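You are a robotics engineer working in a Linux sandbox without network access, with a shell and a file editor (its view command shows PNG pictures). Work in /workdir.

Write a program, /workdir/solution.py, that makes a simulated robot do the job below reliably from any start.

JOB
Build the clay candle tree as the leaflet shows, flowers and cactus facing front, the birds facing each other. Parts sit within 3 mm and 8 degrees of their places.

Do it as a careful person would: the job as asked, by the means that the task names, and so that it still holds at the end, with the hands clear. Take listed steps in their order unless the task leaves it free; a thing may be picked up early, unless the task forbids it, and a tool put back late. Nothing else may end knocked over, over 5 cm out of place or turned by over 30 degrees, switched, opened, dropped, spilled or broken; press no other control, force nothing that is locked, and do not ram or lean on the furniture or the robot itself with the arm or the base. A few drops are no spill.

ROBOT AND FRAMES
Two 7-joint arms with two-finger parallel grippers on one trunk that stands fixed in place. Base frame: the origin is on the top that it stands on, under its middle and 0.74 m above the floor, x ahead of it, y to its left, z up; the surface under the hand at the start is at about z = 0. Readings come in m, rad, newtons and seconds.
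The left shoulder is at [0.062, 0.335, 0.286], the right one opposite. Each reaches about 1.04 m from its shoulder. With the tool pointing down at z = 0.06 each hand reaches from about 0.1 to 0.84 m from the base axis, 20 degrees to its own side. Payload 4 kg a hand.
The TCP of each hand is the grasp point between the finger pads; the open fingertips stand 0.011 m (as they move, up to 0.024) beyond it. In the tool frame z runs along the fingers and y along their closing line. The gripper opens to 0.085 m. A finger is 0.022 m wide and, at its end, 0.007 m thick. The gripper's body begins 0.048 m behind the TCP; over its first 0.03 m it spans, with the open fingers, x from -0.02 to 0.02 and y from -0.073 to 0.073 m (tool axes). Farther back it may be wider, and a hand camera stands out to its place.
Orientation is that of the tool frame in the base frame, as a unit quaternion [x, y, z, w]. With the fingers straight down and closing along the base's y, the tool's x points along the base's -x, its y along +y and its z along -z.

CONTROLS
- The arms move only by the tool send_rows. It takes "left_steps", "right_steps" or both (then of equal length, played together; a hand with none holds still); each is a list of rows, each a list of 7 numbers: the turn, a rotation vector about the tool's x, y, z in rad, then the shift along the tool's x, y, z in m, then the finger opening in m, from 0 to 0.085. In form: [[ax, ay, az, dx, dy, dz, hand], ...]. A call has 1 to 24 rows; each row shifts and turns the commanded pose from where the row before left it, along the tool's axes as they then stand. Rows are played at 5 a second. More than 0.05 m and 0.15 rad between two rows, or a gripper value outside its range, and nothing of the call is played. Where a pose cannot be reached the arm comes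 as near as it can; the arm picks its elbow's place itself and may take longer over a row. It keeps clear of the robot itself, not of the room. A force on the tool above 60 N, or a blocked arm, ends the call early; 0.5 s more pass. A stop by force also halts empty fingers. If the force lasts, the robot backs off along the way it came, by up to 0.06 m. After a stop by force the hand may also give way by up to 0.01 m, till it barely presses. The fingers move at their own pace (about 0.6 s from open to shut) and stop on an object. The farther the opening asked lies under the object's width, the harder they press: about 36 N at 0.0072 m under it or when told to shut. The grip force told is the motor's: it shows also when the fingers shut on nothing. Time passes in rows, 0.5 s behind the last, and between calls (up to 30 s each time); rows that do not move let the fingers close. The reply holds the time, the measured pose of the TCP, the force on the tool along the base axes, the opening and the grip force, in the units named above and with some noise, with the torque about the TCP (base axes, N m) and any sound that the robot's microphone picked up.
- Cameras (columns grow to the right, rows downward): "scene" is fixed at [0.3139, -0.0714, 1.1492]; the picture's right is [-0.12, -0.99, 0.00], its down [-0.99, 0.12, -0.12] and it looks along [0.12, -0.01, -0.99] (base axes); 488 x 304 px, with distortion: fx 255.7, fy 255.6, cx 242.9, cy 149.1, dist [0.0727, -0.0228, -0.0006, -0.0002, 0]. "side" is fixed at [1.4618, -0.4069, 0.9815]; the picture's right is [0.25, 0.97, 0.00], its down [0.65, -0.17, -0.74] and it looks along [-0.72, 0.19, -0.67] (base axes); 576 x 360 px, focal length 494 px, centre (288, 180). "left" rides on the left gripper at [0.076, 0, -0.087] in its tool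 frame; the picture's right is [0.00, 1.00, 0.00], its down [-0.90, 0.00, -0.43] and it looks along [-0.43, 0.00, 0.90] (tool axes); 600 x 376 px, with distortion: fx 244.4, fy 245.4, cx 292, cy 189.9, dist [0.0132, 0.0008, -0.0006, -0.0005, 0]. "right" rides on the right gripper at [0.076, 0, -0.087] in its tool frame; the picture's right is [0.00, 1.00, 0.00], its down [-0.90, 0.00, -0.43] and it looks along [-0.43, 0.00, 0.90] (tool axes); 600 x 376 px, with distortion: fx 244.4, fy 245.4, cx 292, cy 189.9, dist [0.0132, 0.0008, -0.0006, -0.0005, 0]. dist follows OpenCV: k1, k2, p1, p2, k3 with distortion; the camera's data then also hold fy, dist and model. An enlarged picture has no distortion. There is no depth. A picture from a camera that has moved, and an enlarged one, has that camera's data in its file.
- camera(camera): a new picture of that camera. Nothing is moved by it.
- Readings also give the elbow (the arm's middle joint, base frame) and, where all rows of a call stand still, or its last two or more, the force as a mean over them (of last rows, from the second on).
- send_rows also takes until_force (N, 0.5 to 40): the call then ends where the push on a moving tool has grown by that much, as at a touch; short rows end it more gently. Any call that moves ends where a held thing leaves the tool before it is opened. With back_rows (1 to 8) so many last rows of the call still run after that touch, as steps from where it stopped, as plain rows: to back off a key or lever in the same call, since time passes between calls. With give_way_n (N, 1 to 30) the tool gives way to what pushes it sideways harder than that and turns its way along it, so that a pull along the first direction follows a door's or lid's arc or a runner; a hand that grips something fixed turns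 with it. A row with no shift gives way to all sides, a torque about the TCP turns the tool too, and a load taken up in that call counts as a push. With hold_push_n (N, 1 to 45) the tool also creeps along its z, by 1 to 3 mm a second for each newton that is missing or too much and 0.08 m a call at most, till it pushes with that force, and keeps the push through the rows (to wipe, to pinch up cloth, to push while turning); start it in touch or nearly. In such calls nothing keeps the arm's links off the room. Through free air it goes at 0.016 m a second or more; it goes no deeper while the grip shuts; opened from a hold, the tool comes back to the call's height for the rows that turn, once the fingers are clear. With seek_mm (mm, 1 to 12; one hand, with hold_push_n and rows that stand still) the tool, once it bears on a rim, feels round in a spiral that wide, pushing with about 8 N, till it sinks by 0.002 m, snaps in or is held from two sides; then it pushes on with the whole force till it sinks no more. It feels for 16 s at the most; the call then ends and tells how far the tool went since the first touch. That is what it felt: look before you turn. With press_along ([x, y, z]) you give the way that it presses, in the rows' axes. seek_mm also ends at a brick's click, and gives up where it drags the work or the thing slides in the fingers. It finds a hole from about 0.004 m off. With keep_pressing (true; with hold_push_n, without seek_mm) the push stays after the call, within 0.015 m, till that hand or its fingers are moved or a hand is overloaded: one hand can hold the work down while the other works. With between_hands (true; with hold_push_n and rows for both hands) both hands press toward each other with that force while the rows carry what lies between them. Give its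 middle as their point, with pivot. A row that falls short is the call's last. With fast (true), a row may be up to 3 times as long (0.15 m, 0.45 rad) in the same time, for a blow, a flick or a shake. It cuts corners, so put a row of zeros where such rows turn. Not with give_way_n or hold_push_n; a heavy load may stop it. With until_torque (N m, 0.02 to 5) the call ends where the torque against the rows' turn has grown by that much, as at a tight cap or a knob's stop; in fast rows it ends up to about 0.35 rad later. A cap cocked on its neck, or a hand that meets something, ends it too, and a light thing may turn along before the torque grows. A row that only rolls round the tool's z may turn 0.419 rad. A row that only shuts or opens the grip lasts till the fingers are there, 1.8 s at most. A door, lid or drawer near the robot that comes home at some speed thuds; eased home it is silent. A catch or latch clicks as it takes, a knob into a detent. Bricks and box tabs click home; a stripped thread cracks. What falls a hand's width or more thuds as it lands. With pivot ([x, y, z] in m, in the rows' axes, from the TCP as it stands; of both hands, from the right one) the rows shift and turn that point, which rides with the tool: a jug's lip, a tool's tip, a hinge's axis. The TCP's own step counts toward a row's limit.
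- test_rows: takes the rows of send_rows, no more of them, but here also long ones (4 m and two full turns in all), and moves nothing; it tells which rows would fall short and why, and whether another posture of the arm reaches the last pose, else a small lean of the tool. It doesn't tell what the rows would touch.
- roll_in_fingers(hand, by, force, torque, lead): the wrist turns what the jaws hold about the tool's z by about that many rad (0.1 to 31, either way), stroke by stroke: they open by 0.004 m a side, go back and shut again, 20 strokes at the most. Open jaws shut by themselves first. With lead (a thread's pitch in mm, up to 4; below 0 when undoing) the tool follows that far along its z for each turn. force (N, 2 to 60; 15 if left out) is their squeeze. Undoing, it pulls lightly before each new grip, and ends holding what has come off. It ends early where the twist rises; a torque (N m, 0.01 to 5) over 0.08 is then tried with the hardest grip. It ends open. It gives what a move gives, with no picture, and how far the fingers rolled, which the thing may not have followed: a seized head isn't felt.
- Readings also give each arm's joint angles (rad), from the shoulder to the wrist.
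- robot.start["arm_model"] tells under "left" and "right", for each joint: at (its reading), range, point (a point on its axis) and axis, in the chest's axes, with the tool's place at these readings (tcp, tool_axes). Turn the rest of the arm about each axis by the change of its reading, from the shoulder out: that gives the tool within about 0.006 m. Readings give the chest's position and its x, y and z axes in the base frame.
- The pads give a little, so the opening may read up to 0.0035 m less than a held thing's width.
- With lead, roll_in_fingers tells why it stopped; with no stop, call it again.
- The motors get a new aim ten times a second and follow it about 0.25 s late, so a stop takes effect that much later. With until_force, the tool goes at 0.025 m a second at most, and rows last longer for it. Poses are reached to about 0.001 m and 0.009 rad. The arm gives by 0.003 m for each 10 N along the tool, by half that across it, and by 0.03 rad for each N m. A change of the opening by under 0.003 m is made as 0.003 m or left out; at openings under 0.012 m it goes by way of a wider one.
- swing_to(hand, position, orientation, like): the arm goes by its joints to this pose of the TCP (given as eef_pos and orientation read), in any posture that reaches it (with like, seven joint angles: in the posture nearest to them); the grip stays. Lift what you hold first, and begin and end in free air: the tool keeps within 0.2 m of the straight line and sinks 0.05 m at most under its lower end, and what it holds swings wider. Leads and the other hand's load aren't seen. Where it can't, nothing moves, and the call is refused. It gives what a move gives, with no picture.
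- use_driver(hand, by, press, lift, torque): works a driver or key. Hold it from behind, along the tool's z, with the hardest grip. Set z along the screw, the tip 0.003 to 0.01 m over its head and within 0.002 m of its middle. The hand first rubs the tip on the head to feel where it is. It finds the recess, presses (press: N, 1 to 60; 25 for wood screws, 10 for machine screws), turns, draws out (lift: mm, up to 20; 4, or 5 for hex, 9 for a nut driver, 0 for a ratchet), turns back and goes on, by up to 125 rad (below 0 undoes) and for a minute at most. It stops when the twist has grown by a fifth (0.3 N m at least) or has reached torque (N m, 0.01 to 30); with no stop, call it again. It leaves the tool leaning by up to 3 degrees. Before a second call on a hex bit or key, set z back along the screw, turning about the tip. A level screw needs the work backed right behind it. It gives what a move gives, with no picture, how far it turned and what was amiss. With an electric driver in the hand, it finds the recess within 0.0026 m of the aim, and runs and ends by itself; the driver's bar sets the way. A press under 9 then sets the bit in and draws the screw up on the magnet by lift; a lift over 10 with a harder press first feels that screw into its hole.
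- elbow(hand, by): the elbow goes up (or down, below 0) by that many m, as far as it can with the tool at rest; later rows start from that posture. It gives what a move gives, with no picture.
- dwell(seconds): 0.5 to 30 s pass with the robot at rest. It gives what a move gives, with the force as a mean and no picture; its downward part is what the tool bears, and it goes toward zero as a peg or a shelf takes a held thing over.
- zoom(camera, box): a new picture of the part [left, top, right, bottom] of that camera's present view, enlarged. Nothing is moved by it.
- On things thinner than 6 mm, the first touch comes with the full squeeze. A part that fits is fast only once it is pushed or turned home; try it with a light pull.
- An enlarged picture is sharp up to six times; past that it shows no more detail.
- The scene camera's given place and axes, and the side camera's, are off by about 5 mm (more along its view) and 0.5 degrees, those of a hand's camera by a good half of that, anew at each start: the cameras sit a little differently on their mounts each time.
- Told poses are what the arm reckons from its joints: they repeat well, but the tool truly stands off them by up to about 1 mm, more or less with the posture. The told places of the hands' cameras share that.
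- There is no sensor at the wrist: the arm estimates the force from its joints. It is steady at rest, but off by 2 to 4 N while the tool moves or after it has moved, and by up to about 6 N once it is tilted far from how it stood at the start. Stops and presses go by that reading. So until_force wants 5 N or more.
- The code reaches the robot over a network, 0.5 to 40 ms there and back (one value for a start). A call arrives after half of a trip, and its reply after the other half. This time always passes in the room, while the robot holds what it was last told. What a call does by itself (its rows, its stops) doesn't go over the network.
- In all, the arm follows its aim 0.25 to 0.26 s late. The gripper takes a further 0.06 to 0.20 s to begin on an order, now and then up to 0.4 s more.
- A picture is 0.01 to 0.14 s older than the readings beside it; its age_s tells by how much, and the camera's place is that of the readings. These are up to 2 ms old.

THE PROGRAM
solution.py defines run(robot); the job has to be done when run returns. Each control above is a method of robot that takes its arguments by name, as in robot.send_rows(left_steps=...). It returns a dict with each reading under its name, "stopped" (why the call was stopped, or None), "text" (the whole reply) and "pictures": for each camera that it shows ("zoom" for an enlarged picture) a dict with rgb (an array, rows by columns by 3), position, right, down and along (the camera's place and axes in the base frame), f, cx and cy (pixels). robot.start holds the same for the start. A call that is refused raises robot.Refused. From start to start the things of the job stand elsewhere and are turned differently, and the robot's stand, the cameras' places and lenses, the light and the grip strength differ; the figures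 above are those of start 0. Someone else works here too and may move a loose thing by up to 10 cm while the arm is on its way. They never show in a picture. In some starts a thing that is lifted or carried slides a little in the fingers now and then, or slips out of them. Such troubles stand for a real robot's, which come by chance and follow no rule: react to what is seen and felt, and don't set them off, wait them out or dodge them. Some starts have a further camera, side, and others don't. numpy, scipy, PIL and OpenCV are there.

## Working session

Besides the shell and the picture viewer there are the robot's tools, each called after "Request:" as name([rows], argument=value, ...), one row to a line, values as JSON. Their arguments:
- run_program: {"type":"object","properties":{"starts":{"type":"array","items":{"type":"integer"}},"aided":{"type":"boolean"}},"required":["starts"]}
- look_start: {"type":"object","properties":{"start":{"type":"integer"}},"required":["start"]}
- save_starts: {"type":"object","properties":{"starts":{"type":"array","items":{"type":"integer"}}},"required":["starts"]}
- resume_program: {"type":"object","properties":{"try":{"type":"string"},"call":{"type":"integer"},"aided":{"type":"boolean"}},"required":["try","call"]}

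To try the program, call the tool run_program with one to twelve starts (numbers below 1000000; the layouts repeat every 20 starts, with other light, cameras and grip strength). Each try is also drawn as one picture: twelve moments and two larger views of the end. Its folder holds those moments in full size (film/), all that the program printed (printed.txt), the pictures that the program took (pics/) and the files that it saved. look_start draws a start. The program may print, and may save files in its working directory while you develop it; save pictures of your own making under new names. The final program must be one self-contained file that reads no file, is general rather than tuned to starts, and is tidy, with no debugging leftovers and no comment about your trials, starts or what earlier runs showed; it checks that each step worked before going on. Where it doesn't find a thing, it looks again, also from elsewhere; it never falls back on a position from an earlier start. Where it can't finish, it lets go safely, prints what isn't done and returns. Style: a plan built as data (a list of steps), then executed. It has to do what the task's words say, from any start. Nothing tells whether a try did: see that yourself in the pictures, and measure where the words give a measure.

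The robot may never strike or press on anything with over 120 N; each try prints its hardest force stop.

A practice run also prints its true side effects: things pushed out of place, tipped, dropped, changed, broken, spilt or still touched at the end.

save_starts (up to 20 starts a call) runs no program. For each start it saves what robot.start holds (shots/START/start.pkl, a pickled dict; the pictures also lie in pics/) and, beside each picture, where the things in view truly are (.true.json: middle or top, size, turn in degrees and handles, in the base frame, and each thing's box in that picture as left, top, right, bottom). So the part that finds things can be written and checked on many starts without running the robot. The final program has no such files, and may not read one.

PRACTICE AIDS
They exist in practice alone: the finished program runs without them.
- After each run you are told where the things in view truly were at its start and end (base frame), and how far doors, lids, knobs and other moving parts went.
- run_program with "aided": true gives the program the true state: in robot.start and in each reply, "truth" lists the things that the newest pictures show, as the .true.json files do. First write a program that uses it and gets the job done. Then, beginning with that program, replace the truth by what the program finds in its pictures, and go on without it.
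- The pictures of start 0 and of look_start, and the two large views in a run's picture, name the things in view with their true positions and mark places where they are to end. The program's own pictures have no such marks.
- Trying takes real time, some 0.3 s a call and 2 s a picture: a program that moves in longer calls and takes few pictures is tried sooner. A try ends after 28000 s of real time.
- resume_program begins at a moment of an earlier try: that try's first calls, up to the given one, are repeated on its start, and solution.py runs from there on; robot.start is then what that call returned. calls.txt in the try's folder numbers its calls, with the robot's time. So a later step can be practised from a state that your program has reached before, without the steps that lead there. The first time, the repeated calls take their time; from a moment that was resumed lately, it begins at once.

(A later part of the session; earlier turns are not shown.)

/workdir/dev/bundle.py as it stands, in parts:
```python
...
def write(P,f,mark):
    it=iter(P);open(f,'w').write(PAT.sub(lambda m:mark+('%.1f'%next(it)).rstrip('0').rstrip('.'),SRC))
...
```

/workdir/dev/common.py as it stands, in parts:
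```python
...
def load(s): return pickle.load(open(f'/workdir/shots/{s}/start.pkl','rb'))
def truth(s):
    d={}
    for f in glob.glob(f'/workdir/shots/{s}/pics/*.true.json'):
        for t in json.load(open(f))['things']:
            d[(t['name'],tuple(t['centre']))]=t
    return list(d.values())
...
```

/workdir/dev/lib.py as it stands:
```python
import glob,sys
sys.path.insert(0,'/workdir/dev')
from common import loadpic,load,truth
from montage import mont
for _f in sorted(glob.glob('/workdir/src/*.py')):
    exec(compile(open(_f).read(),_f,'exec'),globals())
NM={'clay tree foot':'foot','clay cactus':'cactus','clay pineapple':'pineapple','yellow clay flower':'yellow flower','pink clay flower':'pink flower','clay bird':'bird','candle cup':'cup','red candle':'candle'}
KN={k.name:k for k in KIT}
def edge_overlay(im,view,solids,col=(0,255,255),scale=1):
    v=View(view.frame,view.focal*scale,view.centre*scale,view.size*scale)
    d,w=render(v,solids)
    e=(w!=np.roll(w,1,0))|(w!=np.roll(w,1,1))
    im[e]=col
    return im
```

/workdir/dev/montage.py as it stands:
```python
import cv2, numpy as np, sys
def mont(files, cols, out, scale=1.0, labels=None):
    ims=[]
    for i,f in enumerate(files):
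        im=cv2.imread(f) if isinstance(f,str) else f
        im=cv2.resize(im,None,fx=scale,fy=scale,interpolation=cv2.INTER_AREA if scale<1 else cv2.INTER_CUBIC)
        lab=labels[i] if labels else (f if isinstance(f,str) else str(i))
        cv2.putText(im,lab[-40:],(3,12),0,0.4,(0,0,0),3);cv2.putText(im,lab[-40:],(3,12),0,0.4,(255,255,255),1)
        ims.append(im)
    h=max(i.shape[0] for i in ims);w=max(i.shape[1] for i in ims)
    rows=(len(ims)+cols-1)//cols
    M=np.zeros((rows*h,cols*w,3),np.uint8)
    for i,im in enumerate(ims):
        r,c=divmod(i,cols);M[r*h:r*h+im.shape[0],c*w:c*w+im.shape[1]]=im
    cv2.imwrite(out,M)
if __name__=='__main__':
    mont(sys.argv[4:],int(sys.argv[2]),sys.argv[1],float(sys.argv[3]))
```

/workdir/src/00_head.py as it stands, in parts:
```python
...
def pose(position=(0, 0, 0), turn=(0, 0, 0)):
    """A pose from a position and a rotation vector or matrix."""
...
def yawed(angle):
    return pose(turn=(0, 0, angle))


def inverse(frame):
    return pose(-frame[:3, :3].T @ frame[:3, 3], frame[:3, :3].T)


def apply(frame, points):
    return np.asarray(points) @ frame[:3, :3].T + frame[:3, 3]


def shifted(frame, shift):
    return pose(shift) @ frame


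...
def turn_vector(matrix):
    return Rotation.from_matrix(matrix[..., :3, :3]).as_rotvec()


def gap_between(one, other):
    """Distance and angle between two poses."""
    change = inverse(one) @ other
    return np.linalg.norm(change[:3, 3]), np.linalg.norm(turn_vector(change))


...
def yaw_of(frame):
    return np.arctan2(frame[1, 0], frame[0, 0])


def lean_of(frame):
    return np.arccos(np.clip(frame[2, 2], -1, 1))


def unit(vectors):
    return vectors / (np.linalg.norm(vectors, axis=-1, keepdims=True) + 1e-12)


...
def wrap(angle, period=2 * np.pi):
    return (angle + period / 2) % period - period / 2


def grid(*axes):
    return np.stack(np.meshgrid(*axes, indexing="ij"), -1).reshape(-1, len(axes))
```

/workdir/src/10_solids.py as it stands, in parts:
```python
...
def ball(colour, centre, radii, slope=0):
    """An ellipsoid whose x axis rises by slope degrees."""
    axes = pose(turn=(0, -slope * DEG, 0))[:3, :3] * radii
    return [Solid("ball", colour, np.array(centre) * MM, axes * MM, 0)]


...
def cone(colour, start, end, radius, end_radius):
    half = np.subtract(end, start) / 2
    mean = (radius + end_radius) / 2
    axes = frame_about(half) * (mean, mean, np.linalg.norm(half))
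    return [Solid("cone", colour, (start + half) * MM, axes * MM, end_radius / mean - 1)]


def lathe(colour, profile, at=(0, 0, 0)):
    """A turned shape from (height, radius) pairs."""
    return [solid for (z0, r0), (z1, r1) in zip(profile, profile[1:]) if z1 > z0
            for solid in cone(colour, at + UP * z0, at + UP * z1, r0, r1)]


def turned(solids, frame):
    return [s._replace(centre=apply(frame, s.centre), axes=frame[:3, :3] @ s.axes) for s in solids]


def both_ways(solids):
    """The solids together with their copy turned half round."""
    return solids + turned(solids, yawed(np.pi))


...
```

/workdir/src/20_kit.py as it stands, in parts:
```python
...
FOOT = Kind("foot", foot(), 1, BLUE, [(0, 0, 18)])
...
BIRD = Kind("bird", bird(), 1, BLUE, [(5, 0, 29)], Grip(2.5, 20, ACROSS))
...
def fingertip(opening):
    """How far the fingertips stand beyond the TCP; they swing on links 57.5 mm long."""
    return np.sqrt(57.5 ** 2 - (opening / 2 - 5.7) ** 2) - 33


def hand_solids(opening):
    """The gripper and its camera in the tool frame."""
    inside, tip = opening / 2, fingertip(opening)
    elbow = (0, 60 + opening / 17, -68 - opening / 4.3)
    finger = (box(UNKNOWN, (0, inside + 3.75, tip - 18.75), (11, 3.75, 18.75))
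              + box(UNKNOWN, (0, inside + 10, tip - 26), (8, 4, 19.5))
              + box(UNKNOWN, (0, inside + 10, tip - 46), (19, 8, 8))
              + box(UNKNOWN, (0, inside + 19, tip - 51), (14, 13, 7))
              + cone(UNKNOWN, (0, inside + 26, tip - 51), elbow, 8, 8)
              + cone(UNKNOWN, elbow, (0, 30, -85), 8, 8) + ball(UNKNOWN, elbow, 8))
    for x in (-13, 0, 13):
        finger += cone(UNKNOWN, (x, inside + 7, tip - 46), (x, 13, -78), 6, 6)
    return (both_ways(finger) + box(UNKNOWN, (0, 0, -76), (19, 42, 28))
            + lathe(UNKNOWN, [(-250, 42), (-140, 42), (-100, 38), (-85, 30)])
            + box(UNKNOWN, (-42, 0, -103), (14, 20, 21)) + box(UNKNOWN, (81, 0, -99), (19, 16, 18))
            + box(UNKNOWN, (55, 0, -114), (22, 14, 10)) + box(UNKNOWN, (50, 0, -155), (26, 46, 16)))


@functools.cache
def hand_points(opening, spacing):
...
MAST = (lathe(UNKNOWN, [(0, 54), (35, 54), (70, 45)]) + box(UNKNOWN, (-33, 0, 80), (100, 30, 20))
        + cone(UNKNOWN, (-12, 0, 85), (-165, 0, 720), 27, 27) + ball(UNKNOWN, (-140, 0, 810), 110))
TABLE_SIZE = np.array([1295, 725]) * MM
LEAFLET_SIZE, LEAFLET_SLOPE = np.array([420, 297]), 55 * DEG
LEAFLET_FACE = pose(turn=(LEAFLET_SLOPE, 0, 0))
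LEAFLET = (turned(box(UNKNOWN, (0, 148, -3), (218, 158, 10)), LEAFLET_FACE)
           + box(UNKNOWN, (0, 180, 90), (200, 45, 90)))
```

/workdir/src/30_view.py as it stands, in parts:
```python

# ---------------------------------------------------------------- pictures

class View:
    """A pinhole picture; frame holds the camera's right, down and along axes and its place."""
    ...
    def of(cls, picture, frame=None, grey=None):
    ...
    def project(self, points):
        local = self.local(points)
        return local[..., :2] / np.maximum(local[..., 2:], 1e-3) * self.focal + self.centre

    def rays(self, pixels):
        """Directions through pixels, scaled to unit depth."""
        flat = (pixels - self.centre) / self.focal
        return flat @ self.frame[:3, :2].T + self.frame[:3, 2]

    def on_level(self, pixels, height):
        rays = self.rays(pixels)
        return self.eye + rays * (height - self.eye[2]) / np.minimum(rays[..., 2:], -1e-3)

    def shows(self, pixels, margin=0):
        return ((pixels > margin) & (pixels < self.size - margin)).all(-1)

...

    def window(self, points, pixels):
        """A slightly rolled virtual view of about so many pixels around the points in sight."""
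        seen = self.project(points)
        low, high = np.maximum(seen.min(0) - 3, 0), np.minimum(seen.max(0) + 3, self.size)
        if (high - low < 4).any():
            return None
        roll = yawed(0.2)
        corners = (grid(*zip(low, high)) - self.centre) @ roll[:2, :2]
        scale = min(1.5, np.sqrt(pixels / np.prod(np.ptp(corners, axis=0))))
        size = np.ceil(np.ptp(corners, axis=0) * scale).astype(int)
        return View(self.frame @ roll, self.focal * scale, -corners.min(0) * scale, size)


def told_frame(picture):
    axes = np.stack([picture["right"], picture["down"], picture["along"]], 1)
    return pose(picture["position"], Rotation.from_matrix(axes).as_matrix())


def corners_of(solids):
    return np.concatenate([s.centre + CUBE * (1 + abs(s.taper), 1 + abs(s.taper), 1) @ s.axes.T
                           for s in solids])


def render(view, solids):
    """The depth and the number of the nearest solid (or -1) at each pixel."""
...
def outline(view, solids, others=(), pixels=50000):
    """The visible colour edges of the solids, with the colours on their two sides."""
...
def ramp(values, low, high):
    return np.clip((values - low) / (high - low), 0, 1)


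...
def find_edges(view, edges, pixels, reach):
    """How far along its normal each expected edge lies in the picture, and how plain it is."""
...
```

View /workdir/dev/m1.png

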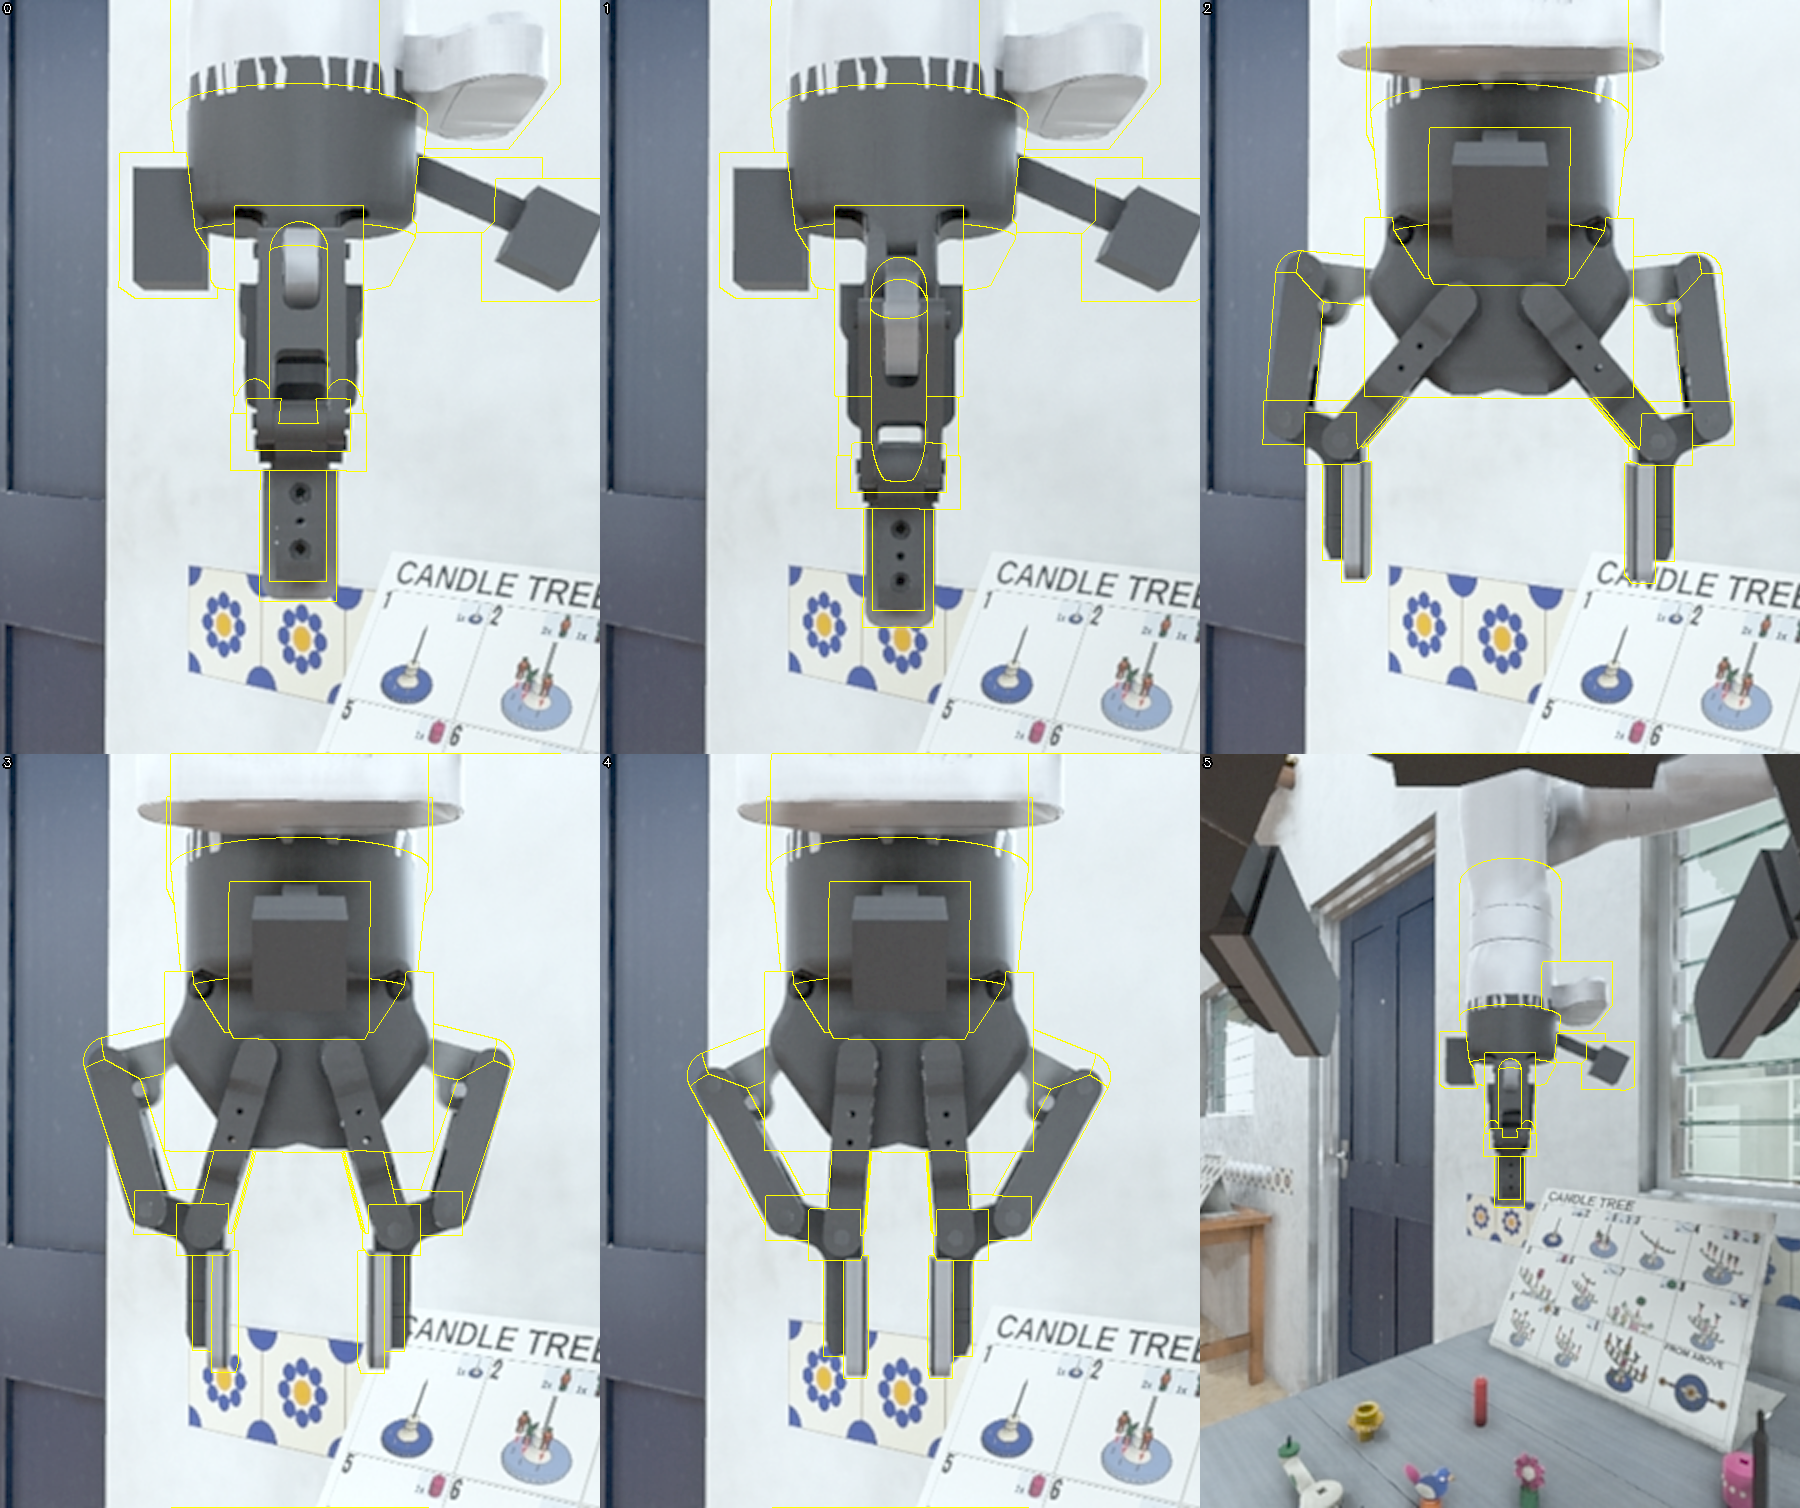

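```bash
cd /workdir && python - <<'E'
s=open('src/20_kit.py').read()
old=s[s.index('def hand_solids'):s.index('@functools.cache')]
new='''def hand_solids(opening):
    """The gripper and its camera in the tool frame."""
    inside, tip = opening / 2, fingertip(opening)
    finger = (box(UNKNOWN, (0, inside + 3.75, tip - 18.75), (11, 3.75, 18.75))
              + box(UNKNOWN, (0, inside + 10, tip - 26), (8, 4, 19.5))
              + box(UNKNOWN, (0, inside + 10, tip - 46), (19, 8, 8))
              + box(UNKNOWN, (0, inside + 19, tip - 51), (14, 13, 7)))
    for x in (-13, 0, 13):
        knuckle = (x * 0.5, 59 + opening / 17, -69 - opening / 4.3)
        finger += (cone(UNKNOWN, (x, inside + 7, tip - 46), (x, 13, -78), 6, 6)
                   + cone(UNKNOWN, (x * 0.5, inside + 26, tip - 51), knuckle, 7, 7)
                   + ball(UNKNOWN, knuckle, 7) + cone(UNKNOWN, knuckle, (0, 30, -85), 7, 7))
    return (both_ways(finger) + box(UNKNOWN, (0, 0, -76), (18, 41, 28))
            + lathe(UNKNOWN, [(-250, 42), (-140, 40), (-98, 38)])
            + box(UNKNOWN, (-42, 0, -103), (14, 20, 21)) + box(UNKNOWN, (81, 0, -99), (19, 16, 18))
            + box(UNKNOWN, (55, 0, -114), (22, 14, 10)) + box(UNKNOWN, (50, 0, -155), (26, 46, 16)))


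'''
open('src/20_kit.py','w').write(s.replace(old,new))
E
cat > src/40_measure.py <<'E'


# ---------------------------------------------------------------- measuring

def freedom(frame, shifts, turns):
    """Rows of (shift, turn) in the base frame: likely errors (mm, degrees) along frame's axes."""
    rows = np.diag(np.r_[np.multiply(shifts, MM), np.multiply(turns, DEG)])
    return (rows @ np.kron(np.eye(2), frame[:3, :3].T))[rows.any(1)]


def on_table(shift, turn):
    return freedom(np.eye(4), (shift, shift, 0), (0, 0, turn))


def nudged(frame, twist):
    return pose(frame[:3, 3] + twist[:3], pose(turn=twist[3:])[:3, :3] @ frame[:3, :3])


Fit = namedtuple("Fit", "pose agreement doubt mount")


def refine(views, solids, guess, free, others=(), reaches=(4, 2, 1), mount_free=np.zeros((0, 6))):
    """Moves a part from `guess` till its outline lies on the edges in the views.

    `free` says how the part may be off, and `mount_free` how the camera may be. Edges are
    sought within each of `reaches` (mm) in turn. The result tells what share of the outline
    agrees with the pictures and the covariance of the part's shift and turn.
    """
    count = len(free)
    state = np.zeros(count + len(mount_free) + 1)
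    others = [others.get(view) for view in views] if isinstance(others, dict) else [others] * len(views)

    def standing():
        mount = nudged(np.eye(4), state[count:-1] @ mount_free)
        return nudged(guess, state[:count] @ free), mount

    for reach in reaches:
        frame, mount = standing()
        drawn = [(view, outline(view.moved(mount), turned(solids, frame), hiding))
                 for view, hiding in zip(views, others)]
        drawn = [(view, edges, apply(inverse(frame), edges.points)) for view, edges in drawn if edges]
        for _ in range(3):
            frame, mount = standing()
            normal, pull, agreeing = np.eye(len(state)), -state, np.full(2, (0, 1e-9))
            for view, edges, points in drawn:
                view, points = view.moved(mount), apply(frame, points)
                local = view.local(points)
                scale = view.focal / np.median(local[:, 2]) * MM
                span = max(2, int(reach * scale))
                offset, plain = find_edges(view, edges, view.project(points), span)
                slope = np.c_[edges.normals, -(edges.normals * local[:, :2]).sum(1) / local[:, 2]]
                slope *= view.focal / local[:, 2:]
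                in_base = slope @ view.frame[:3, :3].T
                by_part = np.c_[in_base, np.cross(points - frame[:3, 3], in_base)] @ free.T
                by_mount = -np.c_[slope, np.cross(local, slope)] @ mount_free.T
                noise = np.hypot(0.5, 0.15 * scale)
                rows = np.c_[by_part, by_mount, np.full(len(points), noise)]
                offset = offset - state[-1] * noise
                weight = plain / (1 + (offset / (span / 3 + 0.3)) ** 2)
                weight *= min(edges.length / 15, 50) / len(points) / noise ** 2
                normal += (rows * weight[:, None]).T @ rows
                pull += rows.T @ (weight * offset)
                close = (plain > 0.3) & (np.abs(offset) < np.hypot(1, 0.5 * scale))
                agreeing += np.multiply(edges.length, (close.mean(), 1))
            state += np.linalg.solve(normal, pull)
    frame, mount = standing()
    doubt = free.T @ np.linalg.inv(normal)[:count, :count] @ free
    return Fit(frame, agreeing[0] / agreeing[1], doubt, mount)


Match = namedtuple("Match", "score visible pose")


def likeness(view, shares, kind, frame, reach):
    """How well a part covers its colours in the picture, once slid by up to `reach` to suit.

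    The UNKNOWN share marks the pixels that tell nothing.
    """
    solids = turned(kind.solids, frame)
    window = view.window(corners_of(solids), 900 + len(kind.points) // 2, whole=True)
    if window is None:
        return Match(0, 0, frame)
    colours = np.array([solid.colour for solid in solids] + [UNKNOWN])[render(window, solids)[1]]
    vivid, body = colours < WHITE, colours != UNKNOWN
    around = (cv2.dilate(body.astype(np.uint8), np.ones((7, 7))) > 0) & ~body
    if not vivid.any():
        return Match(0, 0, frame)
    slides = grid(*[np.linspace(-reach, reach, 9)] * 2, [0])
    middle = apply(frame, kind.marks.mean(0))
    moves = view.project(middle + slides) - view.project(middle)

    def shares_at(mask, channel):
        pixels = view.project(window.eye + window.rays(np.argwhere(mask)[:, ::-1] + 0.5))
        x, y = np.clip(pixels + moves[:, None], 0, view.size - 1).astype(int).transpose(2, 0, 1)
        return shares[y, x, channel].sum(1)

    expected = vivid.sum() - shares_at(vivid, UNKNOWN)
    covered = shares_at(vivid, colours[vivid])
    spilt = sum(shares_at(around, colour) for colour in np.unique(colours[vivid]))
    scores = covered / (np.maximum(expected, 0.6 * vivid.sum()) + spilt)
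    best = (scores - 0.2 * np.linalg.norm(slides, axis=1)).argmax()
    return Match(scores[best], expected[len(slides) // 2] / vivid.sum(), shifted(frame, slides[best]))


def patches(view, shares, colour):
    """The middle pixels of the patches of a colour that are large enough to be part of a part."""
    _, _, sizes, middles = cv2.connectedComponentsWithStats((shares[..., colour] > 0.4).astype(np.uint8))
    middles = middles[1:] + 0.5
    depth = view.local(view.on_level(middles, 0.02))[:, 2]
    return middles[sizes[1:, cv2.CC_STAT_AREA] * (depth / view.focal) ** 2 > (6 * MM) ** 2]


def guesses(view, middles, kind, rest):
    """Poses of a part resting like `rest` that would put its marks on these patches."""
    marks = apply(rest, kind.marks)
    spots = view.on_level(middles, marks[0, 2])
    if len(marks) == 2:
        span = marks[1] - marks[0]
        turns = [(a, np.arctan2(*(b - a)[1::-1]) - np.arctan2(span[1], span[0]))
                 for a, b in itertools.permutations(spots, 2)
                 if abs(np.linalg.norm(b - a) - np.linalg.norm(span)) < 0.008]
    else:
        count = 16 if lean_of(rest) > 0.1 else {FOOT: 1, BIRD: 16}.get(kind, 8 * (kind.symmetry == 2))
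        turns = itertools.product(spots, np.arange(max(count, 1)) * np.pi / 8)
    return [shifted(yawed(turn) @ rest, spot - apply(yawed(turn), marks[0])) for spot, turn in turns]
E
python - <<'E'
s=open('/workdir/src/30_view.py').read()
old=s[s.index('    def window(self'):s.index('def told_frame')]
new='''    def moved(self, mount):
        return View(self.frame @ mount, self.focal, self.centre, self.size, self.rgb, self.grey)

    def window(self, points, pixels, whole=False):
        """A slightly rolled virtual view of about so many pixels around the points.

        It is cut to the picture unless `whole` is asked for, and None if they are out of sight.
        """
        seen = self.project(points)
        low, high = np.maximum(seen.min(0) - 3, 0), np.minimum(seen.max(0) + 3, self.size)
        if (high - low < 4).any() or (whole and self.local(points)[:, 2].min() < 0.02):
            return None
        if whole:
            low, high = seen.min(0) - 3, seen.max(0) + 3
        roll = yawed(0.2)
        corners = (grid(*zip(low, high)) - self.centre) @ roll[:2, :2]
        scale = min(1.5, np.sqrt(pixels / np.prod(np.ptp(corners, axis=0))))
        size = np.ceil(np.ptp(corners, axis=0) * scale).astype(int)
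        return View(self.frame @ roll, self.focal * scale, -corners.min(0) * scale, size)


'''
open('/workdir/src/30_view.py','w').write(s.replace(old,new))
E
cat > src/50_arm.py <<'E'


# ---------------------------------------------------------------- the arms

class Arm:
    """One arm: its kinematics, its camera's mount, and its state as last read."""

    def __init__(self, side, start):
        model = start["arm_model"][side]
        chest = pose(start["chest position"], np.transpose(start["chest axes"]))
        self.side, self.at, self.limits = side, np.array(model["at"]), np.array(model["range"])
        self.pivots = apply(chest, model["point"])
        self.axes = unit(np.array(model["axis"]) @ chest[:3, :3].T)
        self.foot = self.pivots[0] * (1, 1, 0)
        self.read(start)
        self.first_tool = self.tool
        self.mount = inverse(self.tool) @ told_frame(start["pictures"][side])
        self.mount_error = np.eye(4)
        self.asked = min(self.opening, 0.085)
        self.load = self.in_hand = None

    def read(self, reply):
        turn = Rotation.from_quat(reply[self.side + "_orientation"]).as_matrix()
        self.tool = pose(reply[self.side + "_eef_pos"], turn)
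        self.joints = np.array(reply[self.side + "_joint angles"])
        self.opening = reply[self.side + "_grip_width"]
        self.force = np.array(reply[self.side + "_contact_force"])

    def chain(self, postures):
        """The tool poses, and the joints' pivots and axes, for rows of joint angles."""
        frames = np.tile(np.eye(4), (len(postures), 1, 1))
        pivots, axes = [], []
        for pivot, axis, angles in zip(self.pivots, self.axes, (postures - self.at).T):
            pivots.append(frames[:, :3, :3] @ pivot + frames[:, :3, 3])
            axes.append(frames[:, :3, :3] @ axis)
            frames[:, :3, :3] = frames[:, :3, :3] @ Rotation.from_rotvec(np.outer(angles, axis)).as_matrix()
            frames[:, :3, 3] = pivots[-1] - frames[:, :3, :3] @ pivot
        return frames @ self.first_tool, np.stack(pivots, 1), np.stack(axes, 1)

    def tool_at(self, posture):
        return self.chain(posture[None])[0][0]

    def solve(self, tools, seeds, margin=0.1):
        """Postures near `seeds`, with the same third joint, for tool poses; NaN where none is."""
        tools = np.array(tools)
        postures = np.array(np.broadcast_to(seeds, (len(tools), 7)))
        for step in range(16):
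            now, pivots, axes = self.chain(postures)
            turn = turn_vector(tools[:, :3, :3] @ now[:, :3, :3].transpose(0, 2, 1))
            if step < 2:
                postures[:, 6] += (turn * axes[:, 6]).sum(1)
                continue
            error = np.c_[tools[:, :3, 3] - now[:, :3, 3], 0.3 * turn]
            slopes = np.concatenate([np.cross(axes, now[:, None, :3, 3] - pivots), 0.3 * axes], 2)
            slopes[:, 2] = 0
            square = slopes.transpose(0, 2, 1) @ slopes + 1e-4 * np.eye(6)
            change = (slopes @ np.linalg.solve(square, error[..., None]))[..., 0]
            postures += change / np.maximum(1, 2 * np.abs(change).max(1, keepdims=True))
        postures = wrap(postures)
        good = (np.linalg.norm(error, axis=1) < MM) & (self.slack(postures) > margin)
        return np.where(good[:, None] & (postures[:, 3:4] > 0.3), postures, np.nan)

    def reach(self, tools, elbow=0.0):
        """Elbow-up postures for tool poses, with the third joint at `elbow`."""
        tools = np.array(tools)
        wrists = tools[:, :3, 3] - 0.31 * tools[:, :3, 2] - self.foot
        seeds = np.tile([0, 0.4, elbow, 1.5, 0, 1.2, 0], (len(tools), 1))
        seeds[:, 0] = np.arctan2(wrists[:, 1], wrists[:, 0]) * self.axes[0, 2]
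        return self.solve(tools, seeds)

    def slack(self, postures):
        return np.minimum(postures - self.limits[:, 0], self.limits[:, 1] - postures).min(-1)

    def column(self):
        return turned(lathe(UNKNOWN, [(0, 50), (190, 50), (230, 68), (330, 68), (350, 40)]),
                      pose(self.foot))

    def links(self):
        """The moving links as they stand, without the hand."""
        shoulder, elbow, wrist, flange = self.chain(self.joints[None])[1][0, [1, 3, 5, 6]] / MM
        return (cone(UNKNOWN, shoulder, elbow, 62, 62) + ball(UNKNOWN, elbow, 75)
                + cone(UNKNOWN, elbow, wrist, 60, 52) + ball(UNKNOWN, wrist, 65)
                + cone(UNKNOWN, wrist, flange, 52, 44))

    def hand(self):
        return turned(hand_solids(self.opening / MM), self.tool)

    def solids(self):
        return self.column() + self.links() + self.hand()
E
cat > src/60_world.py <<'E'


# ---------------------------------------------------------------- what stands where

class Part:
    """A part that has been found; `base` is the part that it has been built on."""

    def __init__(self, kind, frame, score, grain):
        self.kind, self.pose, self.score, self.grain = kind, frame, score, grain
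        self.base = None

    def solids(self):
        return turned(self.kind.solids, self.pose)

    def points(self):
        return apply(self.pose, self.kind.points)

    def middle(self):
        return apply(self.pose, UP * self.kind.height / 2)


class World:
    """The table (its y points to the wall), the leaflet and the parts, as far as seen."""

    CELL, HALF = 0.008, 170

    def __init__(self, arms):
        self.arms, self.parts = arms, []
        self.table = self.leaflet = None
        side = (np.arange(2 * self.HALF) - self.HALF) * self.CELL
        self.ground = grid(side, side, [0])
        self.table_votes = np.zeros((2, len(self.ground)))
        self.wide_views = []

    def fixtures(self):
        return MAST + ([] if self.leaflet is None else turned(LEAFLET, self.leaflet))

    def robot(self):
        return [solid for arm in self.arms for solid in arm.solids()]

    def around(self, *left_out):
        """Everything but these parts, as solids."""
        return self.robot() + self.fixtures() + [
            solid for part in self.parts if part not in left_out for solid in part.solids()]

    def over_table(self, points, margin=0.0):
        return (np.abs(apply(inverse(self.table), points)[..., :2]) < TABLE_SIZE / 2 - margin).all(-1)

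    def hidden(self, view, solids, margin):
        """The pixels that the solids cover, or come within `margin` rad of."""
        small = View(view.frame, view.focal / 2, view.centre / 2, view.size // 2)
        size = 2 * int(margin * small.focal + 1) + 1
        mask = cv2.dilate((render(small, solids)[1] >= 0).astype(np.uint8), np.ones((size, size)))
        return cv2.resize(mask, tuple(view.size), interpolation=cv2.INTER_NEAREST) > 0

    def table_colour(self, view):
        """The colour of the table top in this view, or None if too little of it shows."""
        spots = view.on_level(pixel_grid(view), 0)
        known = (self.over_table(spots, 0.03) if self.table is not None else
                 (np.abs(spots - self.arms[0].foot * (1, 0, 0))[..., :2] < (0.08, 0.33)).all(-1))
        known &= ~self.hidden(view, self.around(), 0.01)
        return np.median(view.rgb[known], 0) if known.sum() > 300 else None

    def find_furniture(self, view):
        """Adds a wide view to what is known of the table and the leaflet."""
        relative = view.rgb / view.grey
        value = relative.mean(2)
        tint = np.ptp(relative, axis=2) / (value + 0.05)
        told = ~self.hidden(view, self.robot() + MAST, 0.015)
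        told[[0, -1]] = told[:, [0, -1]] = False
        plain = ramp(tint, 0.16, 0.08) * ramp(value, 1.35, 1.2) * ramp(value, 0.4, 0.55)
        near = np.linalg.norm(self.ground - view.eye, axis=1) < 2.5 * view.eye[2]
        self.table_votes += view.look_up(np.dstack([(2 * plain - 1) * told, told]), self.ground).T * near
        self.wide_views.append((view, (2 * ramp(value, 1.15, 1.3) * ramp(tint, 0.3, 0.2) - 1) * told))
        self.fit_table()
        self.fit_leaflet()

    def fit_table(self):
        side = 2 * self.HALF
        votes = (self.table_votes[0] / (self.table_votes[1] + 0.3)).reshape(side, side).astype(np.float32)
        feet, best = np.array([arm.foot for arm in self.arms]), -np.inf
        for angle in np.arange(0, np.pi, DEG):
            turn = yawed(angle)[:2, :2]
            warp = np.c_[turn[::-1], self.HALF - turn[::-1].sum(1) * self.HALF]
            level = cv2.warpAffine(votes, warp, (side, side), flags=cv2.INTER_LINEAR | cv2.WARP_INVERSE_MAP)
            sums = cv2.boxFilter(level, -1, tuple(np.rint(TABLE_SIZE / self.CELL).astype(int)))
            across = feet[:, :2] @ turn
            low, high = across.max(0) - TABLE_SIZE / 2, across.min(0) + TABLE_SIZE / 2
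            (x0, y0), (x1, y1) = (np.array([low, high]) / self.CELL + self.HALF).astype(int)
            sums = sums[y0:y1 + 1, x0:x1 + 1]
            if sums.size and sums.max() > best:
                best, (y, x) = sums.max(), np.unravel_index(sums.argmax(), sums.shape)
                centre = (np.array([x + x0, y + y0, self.HALF]) - self.HALF) * self.CELL
                self.table = yawed(angle) @ pose(centre)

    def fit_leaflet(self):
        """The leaflet is the white board that faces the table's front; the wall is behind it."""
        width, length = LEAFLET_SIZE * MM
        sheet = grid(np.linspace(-0.48, 0.48, 12) * width, np.linspace(0.02, 0.98, 9) * length, [0])
        rim = grid(np.linspace(-0.56, 0.56, 14) * width, np.linspace(-0.1, 0.4, 6) * length, [0])
        rim = rim[(np.abs(rim[:, 0]) > width / 2) | (rim[:, 1] < -0.01)]
        points = apply(LEAFLET_FACE, np.r_[sheet, rim])
        signs = np.r_[np.ones(len(sheet)), -2 * np.ones(len(rim))]

        def best_of(places):
            cos, sin = np.cos(places[:, 2:]), np.sin(places[:, 2:])
            x, y, z = points.T
            spots = apply(self.table, np.stack(np.broadcast_arrays(
                places[:, :1] + cos * x - sin * y, places[:, 1:2] + sin * x + cos * y, z), -1))
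            return places[sum(view.look_up(white, spots) @ signs for view, white in self.wide_views).argmax()]

        back = grid(np.arange(-0.45, 0.46, 0.02), np.arange(0, 0.22, 0.02), np.arange(-20, 21, 10) * DEG)
        place = best_of(np.r_[back, back * (-1, -1, 1) + (0, 0, np.pi)])
        place = best_of(place + grid(*[np.arange(-5, 6)] * 3) * (0.004, 0.004, 1.5 * DEG))
        self.leaflet = self.table @ pose((*place[:2], 0), UP * place[2])
        if np.cos(place[2]) < 0:
            self.table = self.table @ yawed(np.pi)
E
python - <<'E'
s=open('/workdir/src/30_view.py').read()
s=s.replace('''    def moved(self''','''    def look_up(self, image, points):
        """The values of an image of this view's size where it shows the points."""
        x, y = np.moveaxis(np.clip(self.project(points), 0, self.size - 1).astype(int), -1, 0)
        return image[y, x]

    def moved(self''')
s=s.replace('''def corners_of''','''def pixel_grid(view):
    return np.dstack(np.meshgrid(*map(np.arange, view.size))) + 0.5


def corners_of''')
open('/workdir/src/30_view.py','w').write(s)
E
cd dev && cat > t2.py <<'E'
from lib import *
import time
ims=[]
for s in range(20):
    d=load(s);arms=[Arm(h,d) for h in('left','right')];w=World(arms)
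    t=time.time()
    v=View.of(d['pictures']['scene']);v.grey=w.table_colour(v);w.find_furniture(v)
    r1=(w.table.copy(),w.leaflet.copy())
    for a in arms:
        u=View.of(d['pictures'][a.side]);u.grey=w.table_colour(u)
        if u.grey is not None: w.find_furniture(u)
    L=inverse(w.table)@w.leaflet;f=[t for t in truth(s) if 'foot' in t['name']][0]
    print(s,v.grey,np.round(gap_between(r1[0],w.table),3),np.round(gap_between(r1[1],w.leaflet),3),L[:2,3].round(3),round(yaw_of(L)/DEG),apply(inverse(w.table),f['centre'])[:2].round(2),round(wrap(f['yaw']-yaw_of(w.table)/DEG,360)),round(time.time()-t,1))
    im=v.rgb[...,::-1].astype(np.uint8).copy()
    edge_overlay(im,v,turned(box(0,(0,0,0),(*TABLE_SIZE/MM/2,0.1)),w.table),(0,0,255))
    edge_overlay(im,v,w.fixtures()+[s for a in arms for s in a.column()+a.links()],(0,255,0))
    ims.append(im)
mont(ims,4,'m1.png',1)
E
python t2.py
```

```text
0 [141. 147. 153.] [0.008 0.   ] [0.008 0.   ] [-0.258  0.052] 3 [-0.1  -0.13] -146 0.8
1 [113. 114. 116.] [0.008 0.   ] [0.108 0.297] [-0.442  0.112] 13 [-0.34 -0.08] -19 0.8
2 [130. 134. 142.] [0. 0.] [0.012 0.   ] [-0.422  0.084] -10 [ 0.02 -0.08] 142 0.8
3 [121. 132. 145.] [0. 0.] [0.031 0.122] [-0.446  0.056] 11 [-0.21 -0.07] -2 0.8
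4 [118. 127. 137.] [0.063 0.14 ] [0.011 0.044] [-0.242  0.092] 2 [-0.04 -0.07] 1 0.8
5 [124. 133. 148.] [0.296 0.   ] [0.295 0.428] [-0.362  0.028] 3 [ 0.01 -0.03] 40 0.8
6 [124. 134. 145.] [0. 0.] [0.056 0.105] [-0.398  0.012] -16 [ 0.06 -0.16] -94 0.8
7 [141. 153. 165.] [0.017 0.07 ] [0.009 0.017] [-0.31   0.144] -2 [-0.05 -0.07] -178 0.8
8 [143. 149. 156.] [0.006 0.017] [0.01  0.009] [-0.31  0.08] 17 [ 0.04 -0.14] -84 0.8
9 [168. 178. 189.] [0.008 0.   ] [0.012 0.044] [-0.378  0.12 ] 0 [-0.05 -0.15] -84 0.7
10 [144. 147. 152.] [0.002 0.017] [0.046 0.358] [-0.358  0.12 ] 4 [-0.01 -0.12] 94 0.8
11 [136. 137. 142.] [0.027 0.035] [0.185 0.087] [-0.214  0.08 ] 15 [ 0.1  -0.11] 90 0.8
12 [127. 135. 142.] [0.067 0.07 ] [0.001 0.009] [-0.346  0.068] -3 [ 0.05 -0.03] -114 0.7
13 [127. 138. 150.] [0.025 0.   ] [0.004 0.052] [-0.326  0.008] -8 [ 0.02 -0.11] -180 0.7
14 [118. 122. 128.] [0.037 3.037] [0.237 2.967] [-0.374  0.1  ] -8 [-0.09 -0.13] 175 0.7
15 [134. 142. 152.] [0.16 0.  ] [0.014 0.131] [-0.122  0.056] 15 [ 0.04 -0.1 ] -97 0.7
16 [123. 144. 164.] [0.008 0.   ] [0.009 0.026] [-0.394  0.108] 3 [-0.07 -0.1 ] 97 0.7
17 [121. 133. 143.] [0.025 3.072] [0.594 2.897] [-0.378  0.048] 3 [-0.04 -0.07] 0 0.7
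18 [150. 155. 163.] [0.242 0.017] [0.724 0.41 ] [-0.458  0.148] 21 [-0.01 -0.12] -173 0.7
19 [150. 140. 140.] [0.01  0.017] [0.209 0.55 ] [-0.47   0.036] -6 [-0.16 -0.05] 94 0.7
```

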